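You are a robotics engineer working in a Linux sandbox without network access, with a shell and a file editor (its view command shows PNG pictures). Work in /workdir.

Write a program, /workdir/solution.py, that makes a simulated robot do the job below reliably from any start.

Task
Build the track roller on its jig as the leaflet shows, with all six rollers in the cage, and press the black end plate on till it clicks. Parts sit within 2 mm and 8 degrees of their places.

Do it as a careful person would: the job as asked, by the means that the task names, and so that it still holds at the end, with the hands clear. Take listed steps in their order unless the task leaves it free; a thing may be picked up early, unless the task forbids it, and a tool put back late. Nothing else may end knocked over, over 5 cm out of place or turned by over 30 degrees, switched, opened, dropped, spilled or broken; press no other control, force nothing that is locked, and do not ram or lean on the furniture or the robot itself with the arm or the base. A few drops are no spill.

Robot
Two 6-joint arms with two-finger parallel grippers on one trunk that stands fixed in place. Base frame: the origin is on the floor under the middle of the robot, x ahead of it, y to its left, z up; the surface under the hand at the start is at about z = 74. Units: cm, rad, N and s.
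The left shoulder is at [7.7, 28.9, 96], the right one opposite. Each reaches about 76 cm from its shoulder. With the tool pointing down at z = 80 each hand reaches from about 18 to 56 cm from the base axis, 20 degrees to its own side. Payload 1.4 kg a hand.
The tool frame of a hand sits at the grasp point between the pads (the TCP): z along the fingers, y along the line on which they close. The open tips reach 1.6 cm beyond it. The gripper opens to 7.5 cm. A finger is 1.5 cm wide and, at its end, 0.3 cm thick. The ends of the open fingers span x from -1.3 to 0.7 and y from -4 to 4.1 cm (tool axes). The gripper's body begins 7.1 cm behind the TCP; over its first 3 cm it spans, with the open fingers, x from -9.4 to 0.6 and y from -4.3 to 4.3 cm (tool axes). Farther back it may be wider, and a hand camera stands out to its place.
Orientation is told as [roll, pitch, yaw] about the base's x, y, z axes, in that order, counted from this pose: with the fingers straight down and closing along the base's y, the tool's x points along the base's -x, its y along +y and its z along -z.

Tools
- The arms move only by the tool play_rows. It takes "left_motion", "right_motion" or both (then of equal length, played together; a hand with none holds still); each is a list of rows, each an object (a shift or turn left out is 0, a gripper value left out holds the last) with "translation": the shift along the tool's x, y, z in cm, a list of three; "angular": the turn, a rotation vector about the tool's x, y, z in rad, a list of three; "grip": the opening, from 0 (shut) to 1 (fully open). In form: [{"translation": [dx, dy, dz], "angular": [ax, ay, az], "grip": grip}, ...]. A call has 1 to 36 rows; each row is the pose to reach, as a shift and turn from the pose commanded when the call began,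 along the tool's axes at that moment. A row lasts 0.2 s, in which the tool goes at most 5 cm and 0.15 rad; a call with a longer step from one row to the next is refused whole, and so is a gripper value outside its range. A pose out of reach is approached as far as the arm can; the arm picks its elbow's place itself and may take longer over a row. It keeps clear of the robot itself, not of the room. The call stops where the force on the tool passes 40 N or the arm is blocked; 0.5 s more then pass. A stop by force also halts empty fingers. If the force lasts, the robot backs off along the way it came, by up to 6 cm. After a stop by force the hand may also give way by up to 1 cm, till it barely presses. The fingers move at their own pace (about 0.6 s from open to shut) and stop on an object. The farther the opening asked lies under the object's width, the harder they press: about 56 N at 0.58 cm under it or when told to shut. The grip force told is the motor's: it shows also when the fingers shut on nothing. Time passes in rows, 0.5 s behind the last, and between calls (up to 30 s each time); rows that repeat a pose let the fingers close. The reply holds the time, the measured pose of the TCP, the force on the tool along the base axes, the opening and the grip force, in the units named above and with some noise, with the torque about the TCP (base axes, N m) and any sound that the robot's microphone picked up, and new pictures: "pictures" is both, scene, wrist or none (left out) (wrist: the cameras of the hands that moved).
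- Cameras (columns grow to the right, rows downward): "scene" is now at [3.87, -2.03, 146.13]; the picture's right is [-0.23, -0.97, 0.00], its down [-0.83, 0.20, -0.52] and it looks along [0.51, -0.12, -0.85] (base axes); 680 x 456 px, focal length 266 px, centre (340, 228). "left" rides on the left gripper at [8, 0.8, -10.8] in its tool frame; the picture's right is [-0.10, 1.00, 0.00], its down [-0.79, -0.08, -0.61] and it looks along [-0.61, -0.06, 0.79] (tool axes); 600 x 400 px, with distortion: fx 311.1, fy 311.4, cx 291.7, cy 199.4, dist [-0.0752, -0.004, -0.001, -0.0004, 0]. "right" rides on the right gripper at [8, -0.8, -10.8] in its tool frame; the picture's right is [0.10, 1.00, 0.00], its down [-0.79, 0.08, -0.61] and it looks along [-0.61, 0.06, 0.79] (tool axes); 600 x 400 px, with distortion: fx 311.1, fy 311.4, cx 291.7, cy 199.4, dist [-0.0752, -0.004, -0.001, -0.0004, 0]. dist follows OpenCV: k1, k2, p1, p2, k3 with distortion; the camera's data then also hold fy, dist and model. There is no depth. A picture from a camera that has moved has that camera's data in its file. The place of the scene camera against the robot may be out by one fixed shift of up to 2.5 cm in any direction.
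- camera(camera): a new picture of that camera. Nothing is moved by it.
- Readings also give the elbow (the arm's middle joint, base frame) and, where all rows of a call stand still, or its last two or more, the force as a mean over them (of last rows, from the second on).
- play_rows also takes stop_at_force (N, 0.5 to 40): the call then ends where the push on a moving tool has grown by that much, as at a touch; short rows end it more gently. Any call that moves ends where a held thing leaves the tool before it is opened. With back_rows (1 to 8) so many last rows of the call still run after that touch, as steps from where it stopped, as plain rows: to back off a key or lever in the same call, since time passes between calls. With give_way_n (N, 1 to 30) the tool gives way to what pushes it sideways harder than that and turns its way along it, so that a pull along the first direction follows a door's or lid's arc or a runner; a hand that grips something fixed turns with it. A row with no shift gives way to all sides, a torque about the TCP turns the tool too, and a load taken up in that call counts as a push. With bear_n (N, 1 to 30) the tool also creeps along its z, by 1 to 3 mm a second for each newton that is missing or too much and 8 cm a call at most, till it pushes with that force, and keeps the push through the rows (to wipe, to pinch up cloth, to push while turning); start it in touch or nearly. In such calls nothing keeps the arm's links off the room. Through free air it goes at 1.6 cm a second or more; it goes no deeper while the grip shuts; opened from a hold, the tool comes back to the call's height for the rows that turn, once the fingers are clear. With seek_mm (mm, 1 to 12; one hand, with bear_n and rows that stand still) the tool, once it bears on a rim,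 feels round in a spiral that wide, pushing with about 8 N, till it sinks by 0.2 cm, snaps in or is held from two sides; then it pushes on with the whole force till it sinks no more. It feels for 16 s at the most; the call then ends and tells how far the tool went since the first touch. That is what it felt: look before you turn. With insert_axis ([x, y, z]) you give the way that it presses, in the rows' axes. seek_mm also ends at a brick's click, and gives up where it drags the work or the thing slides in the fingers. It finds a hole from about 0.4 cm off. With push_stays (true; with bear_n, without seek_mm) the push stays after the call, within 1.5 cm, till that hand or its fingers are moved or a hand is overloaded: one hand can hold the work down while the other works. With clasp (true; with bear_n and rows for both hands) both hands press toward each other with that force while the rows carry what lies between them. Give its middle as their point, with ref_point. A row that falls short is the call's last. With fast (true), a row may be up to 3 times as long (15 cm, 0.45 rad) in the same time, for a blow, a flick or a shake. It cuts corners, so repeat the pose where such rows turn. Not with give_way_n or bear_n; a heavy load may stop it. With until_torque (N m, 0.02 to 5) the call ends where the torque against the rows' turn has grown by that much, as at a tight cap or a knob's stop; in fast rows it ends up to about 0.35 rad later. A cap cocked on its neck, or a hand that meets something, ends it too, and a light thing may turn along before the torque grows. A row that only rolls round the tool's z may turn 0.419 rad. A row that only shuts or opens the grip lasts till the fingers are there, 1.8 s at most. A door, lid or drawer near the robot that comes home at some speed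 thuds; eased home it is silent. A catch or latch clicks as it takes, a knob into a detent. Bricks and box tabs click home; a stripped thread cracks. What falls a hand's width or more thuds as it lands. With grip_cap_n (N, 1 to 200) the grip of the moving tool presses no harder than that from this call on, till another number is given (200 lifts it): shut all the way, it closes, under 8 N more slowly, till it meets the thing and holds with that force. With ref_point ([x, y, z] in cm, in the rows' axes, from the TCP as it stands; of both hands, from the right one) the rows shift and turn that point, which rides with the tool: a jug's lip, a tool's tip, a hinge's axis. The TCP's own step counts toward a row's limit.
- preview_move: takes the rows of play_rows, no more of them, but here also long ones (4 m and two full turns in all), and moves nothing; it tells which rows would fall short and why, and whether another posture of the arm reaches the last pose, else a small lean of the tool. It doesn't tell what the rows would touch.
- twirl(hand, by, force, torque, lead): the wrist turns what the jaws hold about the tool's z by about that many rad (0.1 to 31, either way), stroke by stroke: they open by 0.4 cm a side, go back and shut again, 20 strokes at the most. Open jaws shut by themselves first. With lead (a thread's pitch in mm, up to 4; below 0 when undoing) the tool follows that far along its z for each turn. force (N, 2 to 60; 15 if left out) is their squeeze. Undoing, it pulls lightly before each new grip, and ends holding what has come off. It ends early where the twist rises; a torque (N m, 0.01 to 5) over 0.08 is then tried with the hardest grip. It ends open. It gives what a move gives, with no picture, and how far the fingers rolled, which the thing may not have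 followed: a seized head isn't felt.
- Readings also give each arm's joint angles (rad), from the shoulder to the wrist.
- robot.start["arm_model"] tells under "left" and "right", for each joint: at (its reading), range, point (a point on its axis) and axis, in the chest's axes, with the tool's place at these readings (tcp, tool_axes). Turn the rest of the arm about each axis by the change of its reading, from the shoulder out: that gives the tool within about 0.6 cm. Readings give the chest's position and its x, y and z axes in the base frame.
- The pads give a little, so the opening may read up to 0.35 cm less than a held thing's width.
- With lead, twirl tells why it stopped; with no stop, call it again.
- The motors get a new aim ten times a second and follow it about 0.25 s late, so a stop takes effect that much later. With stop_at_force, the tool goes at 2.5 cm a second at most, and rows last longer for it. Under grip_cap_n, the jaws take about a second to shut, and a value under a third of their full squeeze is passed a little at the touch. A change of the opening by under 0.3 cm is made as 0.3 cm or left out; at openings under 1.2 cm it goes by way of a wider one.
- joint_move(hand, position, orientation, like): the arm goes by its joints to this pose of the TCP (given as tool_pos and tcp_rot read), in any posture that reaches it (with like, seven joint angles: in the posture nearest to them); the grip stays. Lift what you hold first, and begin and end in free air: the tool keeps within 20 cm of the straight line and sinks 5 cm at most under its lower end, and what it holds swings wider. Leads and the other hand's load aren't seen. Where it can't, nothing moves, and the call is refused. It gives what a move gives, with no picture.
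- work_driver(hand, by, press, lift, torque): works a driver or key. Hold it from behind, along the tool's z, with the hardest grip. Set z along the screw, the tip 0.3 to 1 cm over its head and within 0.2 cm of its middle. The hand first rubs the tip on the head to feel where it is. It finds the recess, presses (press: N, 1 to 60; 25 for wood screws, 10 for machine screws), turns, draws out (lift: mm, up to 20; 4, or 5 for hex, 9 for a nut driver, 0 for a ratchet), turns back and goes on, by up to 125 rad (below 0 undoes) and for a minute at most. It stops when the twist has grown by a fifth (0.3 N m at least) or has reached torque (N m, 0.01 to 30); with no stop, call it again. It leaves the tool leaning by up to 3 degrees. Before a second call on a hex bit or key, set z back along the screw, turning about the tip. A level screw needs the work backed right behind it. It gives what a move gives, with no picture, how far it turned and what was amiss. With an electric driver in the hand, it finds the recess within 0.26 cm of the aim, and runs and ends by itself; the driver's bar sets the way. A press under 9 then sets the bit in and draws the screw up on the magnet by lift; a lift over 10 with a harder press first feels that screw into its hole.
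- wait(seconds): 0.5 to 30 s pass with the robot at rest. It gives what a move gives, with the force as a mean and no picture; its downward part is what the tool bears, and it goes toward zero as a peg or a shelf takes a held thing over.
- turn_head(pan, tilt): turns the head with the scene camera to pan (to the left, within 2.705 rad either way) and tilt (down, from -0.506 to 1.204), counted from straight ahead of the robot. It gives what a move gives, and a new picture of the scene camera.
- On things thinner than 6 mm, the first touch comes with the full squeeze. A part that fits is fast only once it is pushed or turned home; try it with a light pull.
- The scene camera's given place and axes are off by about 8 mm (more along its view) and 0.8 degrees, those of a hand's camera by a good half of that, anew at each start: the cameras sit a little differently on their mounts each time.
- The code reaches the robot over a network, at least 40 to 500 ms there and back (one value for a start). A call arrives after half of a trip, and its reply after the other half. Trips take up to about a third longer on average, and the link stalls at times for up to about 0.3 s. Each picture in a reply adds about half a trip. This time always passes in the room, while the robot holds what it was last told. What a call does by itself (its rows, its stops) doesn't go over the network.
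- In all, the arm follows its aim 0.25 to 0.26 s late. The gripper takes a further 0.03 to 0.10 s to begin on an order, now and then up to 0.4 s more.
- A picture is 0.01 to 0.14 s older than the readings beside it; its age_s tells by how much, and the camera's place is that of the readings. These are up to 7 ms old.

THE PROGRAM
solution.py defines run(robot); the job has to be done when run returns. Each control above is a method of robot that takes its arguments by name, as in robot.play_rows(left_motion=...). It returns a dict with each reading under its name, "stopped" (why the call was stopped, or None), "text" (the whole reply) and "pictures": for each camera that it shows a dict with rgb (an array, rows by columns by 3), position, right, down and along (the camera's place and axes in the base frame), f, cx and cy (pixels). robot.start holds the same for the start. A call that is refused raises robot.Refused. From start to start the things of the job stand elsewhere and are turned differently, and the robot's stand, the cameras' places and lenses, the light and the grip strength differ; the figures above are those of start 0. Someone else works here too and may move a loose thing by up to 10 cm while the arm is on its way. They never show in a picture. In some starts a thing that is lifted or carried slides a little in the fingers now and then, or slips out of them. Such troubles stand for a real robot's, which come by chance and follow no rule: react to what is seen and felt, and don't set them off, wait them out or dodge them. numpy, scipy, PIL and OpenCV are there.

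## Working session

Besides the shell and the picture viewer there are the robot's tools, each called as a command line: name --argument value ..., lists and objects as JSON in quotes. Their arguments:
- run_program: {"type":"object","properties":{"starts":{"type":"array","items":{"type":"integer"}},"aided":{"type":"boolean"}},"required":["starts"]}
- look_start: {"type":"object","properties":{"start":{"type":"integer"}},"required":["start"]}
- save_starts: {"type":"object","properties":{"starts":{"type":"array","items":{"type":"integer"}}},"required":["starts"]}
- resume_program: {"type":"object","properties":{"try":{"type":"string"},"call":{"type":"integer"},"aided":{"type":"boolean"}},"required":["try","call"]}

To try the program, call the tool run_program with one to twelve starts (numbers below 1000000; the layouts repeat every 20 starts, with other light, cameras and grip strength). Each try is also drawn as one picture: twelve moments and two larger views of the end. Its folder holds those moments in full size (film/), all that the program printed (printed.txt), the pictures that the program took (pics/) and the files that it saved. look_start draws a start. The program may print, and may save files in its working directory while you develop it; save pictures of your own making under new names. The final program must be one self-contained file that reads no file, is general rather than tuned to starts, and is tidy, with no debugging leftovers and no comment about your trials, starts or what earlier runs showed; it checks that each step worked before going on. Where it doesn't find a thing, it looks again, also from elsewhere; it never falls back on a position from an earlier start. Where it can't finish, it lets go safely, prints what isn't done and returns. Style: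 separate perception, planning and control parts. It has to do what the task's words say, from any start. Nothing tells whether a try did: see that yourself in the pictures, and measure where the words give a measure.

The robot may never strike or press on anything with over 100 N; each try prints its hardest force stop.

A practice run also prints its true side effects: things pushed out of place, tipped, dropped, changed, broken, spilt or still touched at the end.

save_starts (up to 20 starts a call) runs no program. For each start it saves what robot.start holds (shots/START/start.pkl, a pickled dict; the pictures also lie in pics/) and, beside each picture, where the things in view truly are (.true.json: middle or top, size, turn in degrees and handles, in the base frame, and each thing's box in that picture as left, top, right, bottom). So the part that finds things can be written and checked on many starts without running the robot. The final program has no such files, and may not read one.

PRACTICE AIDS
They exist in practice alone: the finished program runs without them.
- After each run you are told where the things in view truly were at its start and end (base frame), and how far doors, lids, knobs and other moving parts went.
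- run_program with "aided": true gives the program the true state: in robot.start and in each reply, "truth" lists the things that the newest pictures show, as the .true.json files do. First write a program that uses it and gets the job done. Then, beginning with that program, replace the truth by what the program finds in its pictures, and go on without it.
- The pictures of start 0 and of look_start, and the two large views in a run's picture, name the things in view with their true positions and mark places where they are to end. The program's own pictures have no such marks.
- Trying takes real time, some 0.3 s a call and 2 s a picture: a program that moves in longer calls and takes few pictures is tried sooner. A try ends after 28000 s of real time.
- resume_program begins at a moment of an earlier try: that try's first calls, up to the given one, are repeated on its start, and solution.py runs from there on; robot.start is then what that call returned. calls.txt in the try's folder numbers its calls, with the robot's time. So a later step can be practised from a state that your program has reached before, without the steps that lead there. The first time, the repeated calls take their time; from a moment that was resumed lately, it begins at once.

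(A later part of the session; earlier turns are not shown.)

```bash
cd /workdir; cp solution.py bak/final_c.py; sed -n 60,720p solution.py
```

```text
    return np.r_[change[:3, 3], Rotation.from_matrix(change[:3, :3]).as_rotvec()]


def invert(pose):
    return np.linalg.inv(pose)


def carry(pose, points):
    """Points, given in the frame of pose, in the frame that pose is given in."""
    return np.asarray(points, float) @ pose[:3, :3].T + pose[:3, 3]


def carried(poses, points):
    """For each of many poses, the points that ride with it."""
    return points @ poses[:, :3, :3].swapaxes(1, 2) + place_of(poses)[:, None]


def place_of(pose):
    return pose[..., :3, 3]


def heading_of(pose):
    return float(np.arctan2(pose[1, 0], pose[0, 0]))


def lean_of(pose):
    """The angle between the z axis of pose and the vertical."""
    return float(np.arccos(np.clip(pose[2, 2], -1, 1)))


def upright(point, yaw=0.0):
    return shift(point) @ turn(2, yaw)


def hand_pose(point, yaw, tilt):
    """The tool at point, fingers down, then tilted away from its camera and turned."""
    return shift(point) @ turn(2, yaw) @ turn(1, -np.asarray(tilt)) @ FINGERS_DOWN


def spoke(angle):
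    """Level unit vector(s) at the given angle(s)."""
    angle = np.asarray(angle, float)
    return np.stack([np.cos(angle), np.sin(angle), np.zeros_like(angle)], -1)


def unit(vectors):
    return vectors / (np.linalg.norm(vectors, axis=-1, keepdims=True) + 1e-12)


def wrap(angle, period=2 * np.pi):
    return (angle + period / 2) % period - period / 2


def grid_of(*choices):
    """All combinations of the choices, as one flat array for each."""
    return [values.ravel() for values in np.meshgrid(*choices)]


def apart(a, b):
    """The level distance between points."""
    return np.linalg.norm(np.asarray(a)[..., :2] - np.asarray(b)[..., :2], axis=-1)


def beyond_box(points, half):
    """How far points lie outside a level rectangle about the origin; below zero inside."""
    over = np.abs(np.asarray(points)[..., :2]) - half
    return np.linalg.norm(np.maximum(over, 0), axis=-1) + np.minimum(over.max(-1), 0)


class Kinematics:
    """One arm's chain. Its six angles count from the arm standing straight up."""

    AXES = (2, 1, 1, 1, 0, 2)
    REPORTED = [0, 1, 3, 4, 5, 6]
    LEAST_BEND = 0.47

    def __init__(self, start, side):
        model = start["arm_model"][side]
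        chest = np.array(start["chest position"], float)
        points = np.array(model["point"])[self.REPORTED] + chest
        axes = unit(np.array(model["axis"])[self.REPORTED])
        tool = shift(chest + model["tcp"])
        tool[:3, :3] = Rotation.from_matrix(np.array(model["tool_axes"]).T).as_matrix()
        wrist = points[4] + axes[4] * ((points[5] - points[4]) @ axes[4])
        self.base = np.r_[points[0, :2], points[1, 2]]
        self.shoulder = float(apart(points[1], points[0]))
        self.upper = np.linalg.norm(points[2] - points[1])
        self.fore = np.linalg.norm(points[3] - points[2])
        self.link = np.linalg.norm(wrist - points[3])
        self.wrist = carry(invert(tool), wrist)
        angles = self.angles(tool)
        frames = self.frames(angles)
        sense = np.array([np.sign(frames[j][:3, a] @ axes[j]) for j, a in enumerate(self.AXES)])
        room = (np.array(model["range"]) - np.array(model["at"])[:, None])[self.REPORTED]
        self.limits = np.sort(angles[:, None] + sense[:, None] * room, axis=1)
        self.limits[2, 0] = max(self.limits[2, 0], self.LEAST_BEND)

    def frames(self, angles):
        """The poses of the six joints and of the tool."""
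        angles = np.asarray(angles, float)
        offsets = (self.base, self.shoulder * X, self.upper * Z, self.fore * Z,
                   self.link * Z, 0 * Z)
        pose, frames = np.eye(4), []
        for joint, (offset, axis) in enumerate(zip(offsets, self.AXES)):
            pose = pose @ shift(offset) @ turn(axis, angles[..., joint])
            frames.append(pose)
        return frames + [pose @ shift(-self.wrist)]

    def tool(self, angles):
        return self.frames(angles)[-1]

    def angles(self, tool):
        """The joint angles for the tool's pose(s); out of reach, the elbow is straight."""
        wrist = place_of(tool) + tool[..., :3, :3] @ self.wrist - self.base
        swing = np.arctan2(wrist[..., 1], wrist[..., 0])
        local = turn(2, -swing) @ tool
        pitch = np.arctan2(local[..., 0, 2], local[..., 2, 2]) % (2 * np.pi)
        out = np.hypot(wrist[..., 0], wrist[..., 1]) - self.shoulder - self.link * np.sin(pitch)
        up = wrist[..., 2] - self.link * np.cos(pitch)
        cosine = (out**2 + up**2 - self.upper**2 - self.fore**2) / (2 * self.upper * self.fore)
        bend = np.arccos(np.clip(cosine, -1, 1))
        lift = np.arctan2(out, up) - np.arctan2(self.fore * np.sin(bend),
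                                                self.upper + self.fore * np.cos(bend))
        sway = -np.arcsin(np.clip(local[..., 1, 2], -1, 1))
        roll = np.arctan2(local[..., 1, 0], local[..., 1, 1])
        return np.stack([swing, lift, bend, pitch - lift - bend, sway, roll], -1)

    def slack(self, angles):
        """How far the angles keep from the nearest joint limit; below zero beyond it."""
        return np.minimum(angles - self.limits[:, 0], self.limits[:, 1] - angles).min(-1)

    def weight_torques(self, angles):
        """Roughly what gravity asks of each joint, in N m."""
        frames = self.frames(angles)
        at = [place_of(frame) for frame in frames]
        hand = place_of(frames[6] @ shift([-3.5, 0, -9]))
        masses = ((1, 1.4, (at[1] + at[2]) / 2), (2, 0.9, 0.4 * at[2] + 0.6 * at[3]),
                  (3, 0.4, at[4]), (4, 0.4, at[5]), (5, 0.7, hand))
        torques = np.zeros(np.shape(angles))
        for joint, axis in enumerate(self.AXES):
            for last, mass, centre in masses:
                if last >= joint:
                    moment = np.cross(centre - at[joint], -0.0981 * mass * Z)
                    torques[..., joint] += (moment * frames[joint][..., :3, axis]).sum(-1)
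        return torques


# ======================================================================================
# Perception: pictures
# ======================================================================================


def stated_pose(picture):
    """The camera's pose as the robot states it."""
    pose = shift(picture["position"])
    axes = np.c_[picture["right"], picture["down"], picture["along"]]
    pose[:3, :3] = Rotation.from_matrix(axes).as_matrix()
    return pose


def wood_among(red, blue):
    """Which pixels show wood: the warmest colour, but for tape and brass, that is common."""
    warmth = np.log((red + 1) / (blue + 1))
    lit = (red > 45) & (warmth < 1.0)
    if lit.sum() < 50:
        return red >= 0
    warmest = np.percentile(warmth[lit], 95)
    return lit & (np.abs(warmth - warmest + 0.07) < 0.13)


class View:
    """A picture and its camera, with the colours measured against the bench's wood.

    light: brightness, 1 on wood. cool: blue beyond the wood's share, 0 on wood in any
    shade, above 0 on steel, paper and the jig, below 0 on brass and tape. hue: the like,
    but regardless of brightness. green: beyond the wood's share. The blockers tell what
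    stands in the camera's way.
    """

    def __init__(self, picture, pose, blockers=()):
        self.pose, self.blockers = pose, list(blockers)
        self.focal = np.array([picture["f"], picture.get("fy", picture["f"])], float)
        self.centre = np.array([picture["cx"], picture["cy"]], float) - 0.5
        self.lens = np.array(picture.get("dist", np.zeros(5)), float)
        rgb = np.asarray(picture["rgb"], np.float32)
        self.size = np.array(rgb.shape[1::-1])
        red, green, blue = rgb[::3, ::3].reshape(-1, 3).T
        wood = wood_among(red, blue)
        share = float(np.median(blue[wood] / (red[wood] + 1)))
        level = float(np.median(red[wood])) + 1
        self.light = rgb.sum(-1) / (float(np.median((red + green + blue)[wood])) + 1)
        green = np.log((rgb[..., 1] + 12) / np.sqrt((rgb[..., 0] + 12) * (rgb[..., 2] + 12)))
        self.green = green - np.median(green[::3, ::3].ravel()[wood])
        self.cool = (rgb[..., 2] - share * rgb[..., 0]) / level
        self.hue = np.log((rgb[..., 2] + 12 * share) / (share * (rgb[..., 0] + 12)))

    @property
    def eye(self):
        return self.pose[:3, 3]

    @cached_property
    def steel(self):
        grey = ramp(-np.abs(ndimage.uniform_filter(self.green, 3) + 0.06), -0.3, -0.2)
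        return ramp(self.hue, 0.15, 0.35) * ramp(-self.hue, -1.0, -0.85) * grey

    @cached_property
    def mirror(self):
        """Steel, also where it mirrors something black."""
        return np.maximum(self.steel, ramp(-self.light, -0.32, -0.2))

    @cached_property
    def brass(self):
        return ramp(-self.hue, 0.1, 0.3)

    @cached_property
    def foreign(self):
        """Neither wood nor yellow tape."""
        return ramp(self.hue, 0.18, 0.35)

    @cached_property
    def wood(self):
        return 1 - self.foreign

    @cached_property
    def shade(self):
        return -np.log(np.clip(self.light, 0.1, 1.3))

    @cached_property
    def unblocked(self):
        """1 at the pixels that no blocker close to the camera covers."""
        spots = np.stack(np.meshgrid(*(np.arange(2, size, 4) for size in self.size)), -1)
        rays = np.dstack([(spots - self.centre) / self.focal, np.ones(spots.shape[:2])])
        points = carry(self.pose, rays[..., None, :] * np.arange(5, 15, 0.25)[:, None])
        covered = np.zeros(spots.shape[:2], bool)
        for contains in self.blockers:
            covered |= contains(points).any(-1)
        clear = ~ndimage.binary_dilation(covered, iterations=2)
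        return cv2.resize(clear.astype(np.float32), tuple(self.size.tolist()))

    def pixels(self, points):
        local = (np.asarray(points, float) - self.eye) @ self.pose[:3, :3]
        x, y = (local[..., i] / np.maximum(local[..., 2], 1e-3) for i in (0, 1))
        k1, k2, p1, p2, k3 = self.lens
        r2 = np.minimum(x * x + y * y, 2.5)
        gain = 1 + r2 * (k1 + r2 * (k2 + r2 * k3))
        bent = (x * gain + 2 * p1 * x * y + p2 * (r2 + 2 * x * x),
                y * gain + 2 * p2 * x * y + p1 * (r2 + 2 * y * y))
        return np.stack(bent, -1) * self.focal + self.centre

    def shows(self, pixels, border=3):
        return np.all((pixels >= border) & (pixels <= self.size - 1 - border), axis=-1)

    def has_clear(self, pixels):
        """1 at the pixels that lie in the picture and that no blocker covers."""
        return self.shows(pixels) * self.sample(self.unblocked, pixels)

    @staticmethod
    def sample(channel, pixels, smooth=cv2.INTER_LINEAR):
        spots = np.clip(pixels, -1e3, 1e4).astype(np.float32).reshape(-1, 2)
        count = len(spots)
        spots = np.resize(spots, (count // 1024 + 1, 1024, 2))
        values = cv2.remap(channel, spots, None, smooth, borderMode=cv2.BORDER_REPLICATE)
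        return values.ravel()[:count].reshape(pixels.shape[:-1])


class Grid:
    """A square of cells on the bench."""

    def __init__(self, middle, reach, cell):
        self.cell = cell
        steps = np.arange(-round(reach / cell), round(reach / cell) + 1) * cell
        self.corner = np.asarray(middle, float)[:2] + steps[0]
        self.xy = np.stack(np.meshgrid(steps, steps, indexing="ij"), -1) + np.asarray(middle)[:2]

    def points(self, z):
        return np.dstack([self.xy, np.full(self.xy.shape[:2], z)])

    def lookup(self, values, points):
        index = np.rint((np.asarray(points)[..., :2] - self.corner) / self.cell).astype(int)
        index = np.clip(index, 0, len(values) - 1)
        return values[index[..., 0], index[..., 1]]

    def mean_over(self, values, shape, reach):
        """For each cell, the mean of values over shape(x, y), laid around that cell."""
        offsets = Grid((0, 0), reach, self.cell).xy
        kernel = shape(offsets[..., 0], offsets[..., 1]).astype(np.float32)
        return cv2.filter2D(values.astype(np.float32), -1, kernel / kernel.sum())


def ramp(values, low, high):
    """0 up to low, 1 from high on."""
    return np.clip((values - low) / (high - low), 0, 1)


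# ======================================================================================
# Perception: fitting outlines
# ======================================================================================

# An outline has a row for each point of an edge, in the thing's own frame: the point,
# the way along the edge, a way across it, the channel that shows it, and whether that
# channel rises (1) or falls (-1) across it, or may do either (0).
LIGHT, COOL, HUE = range(3)
FAINTEST = np.array([0.03, 0.015, 0.04])


def edge_rows(points, along, across, channel, sense):
    columns = np.broadcast_arrays(points, along, across)
    return np.c_[np.hstack(columns), np.tile([channel, sense], (len(columns[0]), 1))]


def line_edge(start, end, across, channel, sense, count):
    points = np.linspace(start, end, 2 * count + 1)[1::2]
    return edge_rows(points, unit(np.subtract(end, start)), np.array(across, float), channel, sense)


def ring_edge(eye, radius, z, side, channel, sense, count=48, middle=(0, 0, 0)):
    """A level circle: its "near" or "far" side as seen from eye, or "all" of it."""
    out = spoke((np.arange(count) + 0.5) * 2 * np.pi / count)
    points = middle + radius * out + z * Z
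    near = ((eye - points) * out).sum(1) > 0
    rows = edge_rows(points, np.cross(Z, out), out, channel, sense)
    return rows[{"near": near, "far": ~near, "all": near | True}[side]]


def wall_edges(eye, radius, low, high, channel, sense, count=6):
    """The two sides of an upright cylinder as seen from eye."""
    half = np.arccos(min(radius / max(np.hypot(*eye[:2]), 1e-6), 1))
    outs = spoke(np.arctan2(eye[1], eye[0]) + np.array([-half, half]))
    return np.vstack([line_edge(radius * out + low * Z, radius * out + high * Z, out,
                                channel, sense, count) for out in outs])


def tubes(pose, shape):
    """Tells of points whether they lie in tubes (inner and outer radius, foot, top)."""
    to_local = invert(pose)

    def contains(points):
        local = carry(to_local, points)
        radius, z = np.hypot(local[..., 0], local[..., 1]), local[..., 2]
        return np.any([(radius >= inner) & (radius < outer) & (z > foot) & (z < top)
                       for inner, outer, foot, top in shape], axis=0)
    return contains


def in_sight(view, points, blockers):
    """Which points the camera sees past the blockers (tests like that of tubes)."""
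    clear = view.shows(view.pixels(points))
    steps = np.r_[np.arange(0.2, 3, 0.1), np.arange(3, 22, 0.3)]
    to_eye = view.eye - points
    lengths = np.minimum(steps, np.linalg.norm(to_eye, axis=-1)[..., None] - 3)
    rays = points[..., None, :] + unit(to_eye)[..., None, :] * lengths[..., None]
    for contains in blockers:
        clear &= ~contains(rays).any(-1)
    return clear


@dataclass
class Fit:
    pose: np.ndarray
    support: float = 0.0
    seen: float = 0.0
    doubt: np.ndarray = None


class OutlineFitter:
    """Finds the pose at which a thing's outline lies on the edges of a view."""

    def __init__(self, view, outline, body=(), blockers=()):
        self.view, self.outline, self.body = view, outline, body
        self.blockers = view.blockers + list(blockers)
        self.channels = (view.light, view.cool, view.hue)

    def lay_out(self, pose):
        """The rows in sight, their pixels, the way across them there, and their share."""
        rows = self.outline(carry(invert(pose), self.view.eye))
        blockers = self.blockers + ([tubes(pose, self.body)] if self.body else [])
        clear = in_sight(self.view, carry(pose, rows[:, :3]), blockers)
        rows = rows[clear]
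        pixels, along, across = (self.view.pixels(carry(pose, rows[:, :3] + 0.01 * way))
                                 for way in (0, rows[:, 3:6], rows[:, 6:9]))
        normals = unit(along - pixels)[:, ::-1] * [1, -1]
        normals *= np.sign(((across - pixels) * normals).sum(1))[:, None]
        return rows, pixels, normals, clear.mean()

    def values(self, rows, pixels, smooth=cv2.INTER_LINEAR):
        """Each row's channel at its pixels, in units of the faintest edge."""
        values = np.zeros(pixels.shape[:-1], np.float32)
        for index, channel in enumerate(self.channels):
            mine = rows[:, 9] == index
            if mine.any():
                values[mine] = View.sample(channel, pixels[mine], smooth) / FAINTEST[index]
        return values

    def search(self, pose, reach, heights):
        """The best shift of pose: within reach along its x and y, by heights along its z."""
        rows, _, normals, _ = self.lay_out(pose)
        if len(rows) < 6:
            return pose
        cell = max(1.5 * np.linalg.norm(place_of(pose) - self.view.eye) / self.view.focal[0],
                   reach / 22)
        offsets = Grid((0, 0), reach, cell).points(0).reshape(-1, 3)
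        offsets = offsets[np.linalg.norm(offsets, axis=1) <= reach]
        offsets = np.vstack([offsets + height * Z for height in heights])
        spots = self.view.pixels(carry(pose, rows[:, None, :3] + offsets))
        across = 2.0 * normals[:, None]
        rise = self.values(rows, spots + across) - self.values(rows, spots - across)
        rise = np.where(rows[:, 10:] == 0, np.abs(rise) - 1.5, rise * rows[:, 10:])
        return pose @ shift(offsets[np.argmax(np.tanh(rise / 6).sum(0))])

    def find_edges(self, rows, pixels, normals, window):
        """How far across each row the edge lies, in pixels, and how clear it is (0 to 1)."""
        steps = np.arange(-2 * window - 5, 2 * window + 5.1) / 2
        spots = pixels[:, None] + normals[:, None] * steps[:, None]
        profiles = self.values(rows, spots, cv2.INTER_CUBIC)
        slope = 2 * ndimage.gaussian_filter1d(profiles, 1.4, order=1)
        slope = np.where(rows[:, 10:] == 0, np.abs(slope), slope * rows[:, 10:])
        before, here, after = slope[:, 3:-5], slope[:, 4:-4], slope[:, 5:-3]
        peaks = np.where((here >= before) & (here > after), np.maximum(here, 0), 0)
        best = np.argmax(peaks * np.exp(-0.5 * (steps[4:-4] / window) ** 2), axis=1)
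        before, here, after, peak = (a[np.arange(len(rows)), best]
                                     for a in (before, here, after, peaks))
        offset = (steps[4:-4][best]
                  + 0.25 * (before - after) / np.minimum(before - 2 * here + after, -1e-6))
        return np.where(peak > 0, offset, 0), ramp(peak, 0.4, 1.4)

    def refine(self, pose, guess, spread, windows):
        """Pulls pose onto the edges; spread says how far each freedom may leave guess."""
        firmness = np.diag(1 / np.square(spread))
        for window in windows:
            rows, pixels, normals, seen = self.lay_out(pose)
            if len(rows) < 6:
                return Fit(guess)
            offsets, clarity = self.find_edges(rows, pixels, normals, window)
            points = rows[:, :3]
            pull = np.stack([((self.view.pixels(carry(pose, points + 1e-3 * way)) - pixels)
                              * normals).sum(1) / 1e-3 for way in (X, Y, Z)], 1)
            pull = np.c_[pull, np.cross(points, pull)]
            step = np.zeros(6)
            for scale in (1.0, 0.5, 0.3, 0.25):
                weights = clarity / (1 + ((offsets - pull @ step) / (scale * window)) ** 2) ** 2
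                weights = weights / (0.35 * window) ** 2
                doubt = np.linalg.inv(pull.T @ (pull * weights[:, None]) + firmness)
                step = doubt @ (pull.T @ (weights * offsets) - firmness @ step_between(guess, pose))
            pose = pose @ nudge(step)
        support = np.mean(clarity * (np.abs(offsets - pull @ step) < 0.9))
        return Fit(pose, float(support), float(seen), doubt)

    def fit(self, guess, spread, reach=0.0, heights=(0.0,), windows=(4, 3, 2, 2)):
        start = self.search(guess, reach, heights) if reach else guess
        return self.refine(start, guess, spread, windows)


# ======================================================================================
# Perception: the jig
# ======================================================================================

PLATE_TOP = TABLE + 0.8
PLATE_HALF = (4.55, 5.15)
WASHERS = np.array([(x, y, 0) for x in (-3.5, 3.5) for y in (-4.1, 4.1)])


def spot_jig(view, middle, reach):
    """The jig's rough pose (at the table's level), or None: a blue plate with a dark
    boss, on bare wood."""
    grid = Grid(middle, reach, 0.3)
    pixels = view.pixels(grid.points(PLATE_TOP))
    hue, light = view.sample(view.hue, pixels), view.sample(view.light, pixels)
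    seen = view.shows(pixels)
    blue = ramp(hue, 0.7, 0.95) * seen
    wood = ramp(-np.abs(hue), -0.45, -0.25) * ramp(light, 0.2, 0.4) * seen
    boss = grid.mean_over(ramp(hue, 0.9, 1.3) + wood, lambda x, y: np.hypot(x, y) < 1.7, 2)
    best = (0.2, None)
    for yaw in np.radians(np.arange(-90, 90, 5)):
        def beyond(x, y):
            along, across = x * np.cos(yaw) + y * np.sin(yaw), y * np.cos(yaw) - x * np.sin(yaw)
            return np.maximum(np.abs(along) - PLATE_HALF[0], np.abs(across) - PLATE_HALF[1])
        inside = grid.mean_over(
            blue, lambda x, y: ramp(-beyond(x, y), -0.3, 0.3) * (np.hypot(x, y) > 3.3), 9)
        around = grid.mean_over(
            wood - blue, lambda x, y: ramp(-np.abs(beyond(x, y) - 0.8), -1.0, -0.4), 9)
        score = inside * np.maximum(around, 0) * (1 - boss)
        cell = np.unravel_index(np.argmax(score), score.shape)
        if score[cell] > best[0]:
            best = (score[cell], upright(np.r_[grid.xy[cell], TABLE], yaw))
    return best[1]


JIG_BODY = ((0, 2.1, 0.8, 1.9), (0, 0.45, 1.9, 3.8))
BOLT_BODY = ((0, 0.85, 0, 0.97), (0, 0.6, 0, 1.4))


def off_bolts(jig, points):
    """The level distance from points to the nearest of the jig's bolts."""
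    return np.min([apart(points, bolt) for bolt in carry(jig, WASHERS)], axis=0)


def jig_outline(eye):
    edges = [ring_edge(eye, 2.176, 0.8, "near", COOL, 1, 60),
             ring_edge(eye, 2.176, 1.92, "far", COOL, 1, 60)]
    for out, along, (depth, half) in ((X, Y, PLATE_HALF), (Y, X, PLATE_HALF[::-1])):
        for way in (out, -out):
            middle = way * (depth + 0.063 * (eye @ way > depth)) + 0.8 * Z
            ends = 0.94 * half * along
            edges.append(line_edge(middle - ends, middle + ends, way, COOL, -1, 26))
    for washer in WASHERS:
        edges += [ring_edge(eye, 0.85, 0.8, "near", HUE, 1, 16, washer),
                  ring_edge(eye, 0.85, 0.97, "far", HUE, 1, 16, washer)]
    return np.vstack(edges)


def find_jig(view):
    """The jig's pose in a view of the whole bench, or None."""
    rough = spot_jig(view, (42, 0), 32)
    if rough is None:
        return None
    fitter = OutlineFitter(view, jig_outline, JIG_BODY)
    spread = [1, 1, 1.2, 0.01, 0.01, 0.1]
    fit = max((fitter.fit(rough @ turn(2, angle), spread, windows=(2, 2, 1.5, 1.5))
               for angle in (0, np.pi / 2)), key=lambda fit: fit.support)
    return fit.pose if fit.support > 0.55 else None


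def sight_jig_roughly(view, jig, anywhere):
    """How the jig shows to a camera whose pose is only roughly known; None if it doesn't."""
    guess = spot_jig(view, place_of(jig), 14) if anywhere else jig
    if guess is None:
        return None
    guess = upright(place_of(guess),
                    heading_of(jig) + wrap(heading_of(guess) - heading_of(jig), np.pi / 2))
    fit = OutlineFitter(view, jig_outline, JIG_BODY).fit(
        guess, [2, 2, 1.5, 0.06, 0.06, 0.08], 2.0, (-1, 0, 1), (8, 6, 4, 3, 2, 2))
    return fit if fit.support > 0.6 else None


# ======================================================================================
# Perception: the robot itself
# ======================================================================================

TIP = 1.6
TIP_FRONT, TIP_BACK = 0.6, -0.5
FULL_OPENING = 7.5
PLATFORM, PLATFORM_TOP = 16.0, 85.5


def finger_back(z):
    """The x of a finger's slanted edge."""
    return np.interp(z, [-4.7, -3.8, -2.7, TIP], [-9.4, -6.45, -4.95, TIP_BACK])


def finger_thickness(z):
    return np.interp(z, [-6.0, -2.0, TIP], [2.6, 1.0, 0.3])


def hand_blocker(tool, width, margin=0.15):
    """Tells of points whether they lie in the hand."""
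    to_local = invert(tool)

    def contains(points):
        x, y, z = np.moveaxis(carry(to_local, points), -1, 0)
        depth = np.abs(y) - width / 2
        finger = ((z < TIP + margin) & (x > finger_back(z) - 1.5 * margin) & (depth > -margin)
                  & (depth < finger_thickness(z) + margin))
        return (x < TIP_FRONT + margin) & (finger | (z < -5.2) & (np.abs(y) < 7))
    return contains


def off_platform(points):
    """How far points of the base frame keep from the slab that carries the arms."""
    return beyond_box(points[..., ::2] - (0, PLATFORM_TOP - 2.75), (PLATFORM, 2.75))


def fingers_outline(_eye):
    edges = []
    for out in (Y, -Y):
        front, back = (x * X + out * FULL_OPENING / 2 + TIP * Z for x in (TIP_FRONT, TIP_BACK))
        corner = front + 0.3 * out
        edges += [line_edge(front, back, -out, LIGHT, 1, 8),
                  line_edge(back, back + [-2.3, 0, -2.23] + 0.075 * out, -out, LIGHT, 1, 8),
                  line_edge(front + 0.07 * out, corner - 0.07 * out, X, LIGHT, 1, 5),
                  line_edge(corner, corner + 0.27 * out - 1.5 * Z, out, LIGHT, 1, 10)]
    return np.vstack(edges)


def find_fingers(pictures, mount):
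    """The camera's true pose on the tool, from pictures of the open fingers, or None."""
    blend = dict(pictures[0], rgb=np.mean([picture["rgb"] for picture in pictures], axis=0))
    fit = OutlineFitter(View(blend, mount), fingers_outline).fit(
        np.eye(4), [0.5, 0.5, 0.5, 0.005, 0.005, 0.005], 1.6, np.arange(-1.2, 1.3, 0.3),
        (4, 3, 2, 2, 2))
    return invert(fit.pose) @ mount if fit.support > 0.7 else None


class ArmModel:
    """Where a tool truly is at given motor angles, as learned from sights of the jig.

    The errors are, in order: joint offsets (6), joint sag under gravity (6), a shift of
    the arm's base (3), and a turn of the camera on its mount about the fingertips (3).
    origin: where the base frame lies in the room, going by the tool's readings.
    """

    USUAL = np.r_[np.zeros(9), 0.009, 0.006, np.zeros(7)]
    SPREAD = np.r_[0.02, 0.015, 0.02, 0.045, 0.035, 0.045, 1e-4, 0.001, 0.002, 0.005, 0.007, 1e-4,
                   1.8, 1.5, 0.5, 0.005, 0.005, 0.005]
    PLAY = np.diag(np.square([0.07, 0.07, 0.04, 0.004, 0.004, 0.004]))

    def __init__(self, kin, mount):
        self.kin, self.bare_mount = kin, mount
        self.errors = self.USUAL.copy()
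        self.sights, self.origin = [], np.zeros(3)

    def mount(self, errors=None):
        twist = (self.errors if errors is None else errors)[15:]
        return swivel(TIP * Z, nudge(np.r_[0, 0, 0, twist])) @ self.bare_mount

    def bend(self, angles, errors, torques=None):
        torques = self.kin.weight_torques(angles) if torques is None else torques
        return errors[:6] + errors[6:12] * torques

    def tool(self, angles):
        return shift(self.errors[12:15]) @ self.kin.tool(angles + self.bend(angles, self.errors))

    def camera(self, angles):
        return self.tool(angles) @ self.mount()

    def angles(self, tool):
        """The motor angles that truly put the tool at the given pose(s)."""
        true = self.kin.angles(shift(-self.errors[12:15]) @ tool)
        return true - self.bend(true - self.errors[:6], self.errors)

    def in_platform(self, points):
        return off_platform(points - self.origin) < 0.2

    def on_base(self, tools, points):
        """Where points that ride with the tool poses are in the base frame: truly, and as
        the motors reckon."""
        return np.stack([carried(tools, points) - self.origin,
                         carried(self.kin.tool(self.angles(tools)), points)])

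    def learn(self, angles, jig, fit):
        """Takes in that the camera, posed by this model, saw the jig as fit says."""
        weight = np.linalg.cholesky(np.linalg.inv(fit.doubt + self.PLAY)).T
        self.sights.append((angles, invert(self.camera(angles)) @ fit.pose, weight))
        angles, seen, weights = (np.array(column) for column in zip(*self.sights))
        torques = self.kin.weight_torques(angles)

        def misfit(scaled):
            errors = self.USUAL + scaled * self.SPREAD
            tools = self.kin.tool(angles + self.bend(angles, errors, torques))
            off = invert(jig) @ shift(errors[12:15]) @ tools @ self.mount(errors) @ seen
            steps = np.c_[place_of(off), Rotation.from_matrix(off[:, :3, :3]).as_rotvec()]
            return np.r_[np.einsum("nij,nj->ni", weights, steps).ravel(), scaled]
        best = least_squares(misfit, (self.errors - self.USUAL) / self.SPREAD, loss="soft_l1",
                             f_scale=2.5)
        self.errors = self.USUAL + best.x * self.SPREAD
        self.origin = place_of(self.tool(angles) - self.kin.tool(angles)).mean(0)


# ======================================================================================
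# Perception: the parts
# ======================================================================================
```

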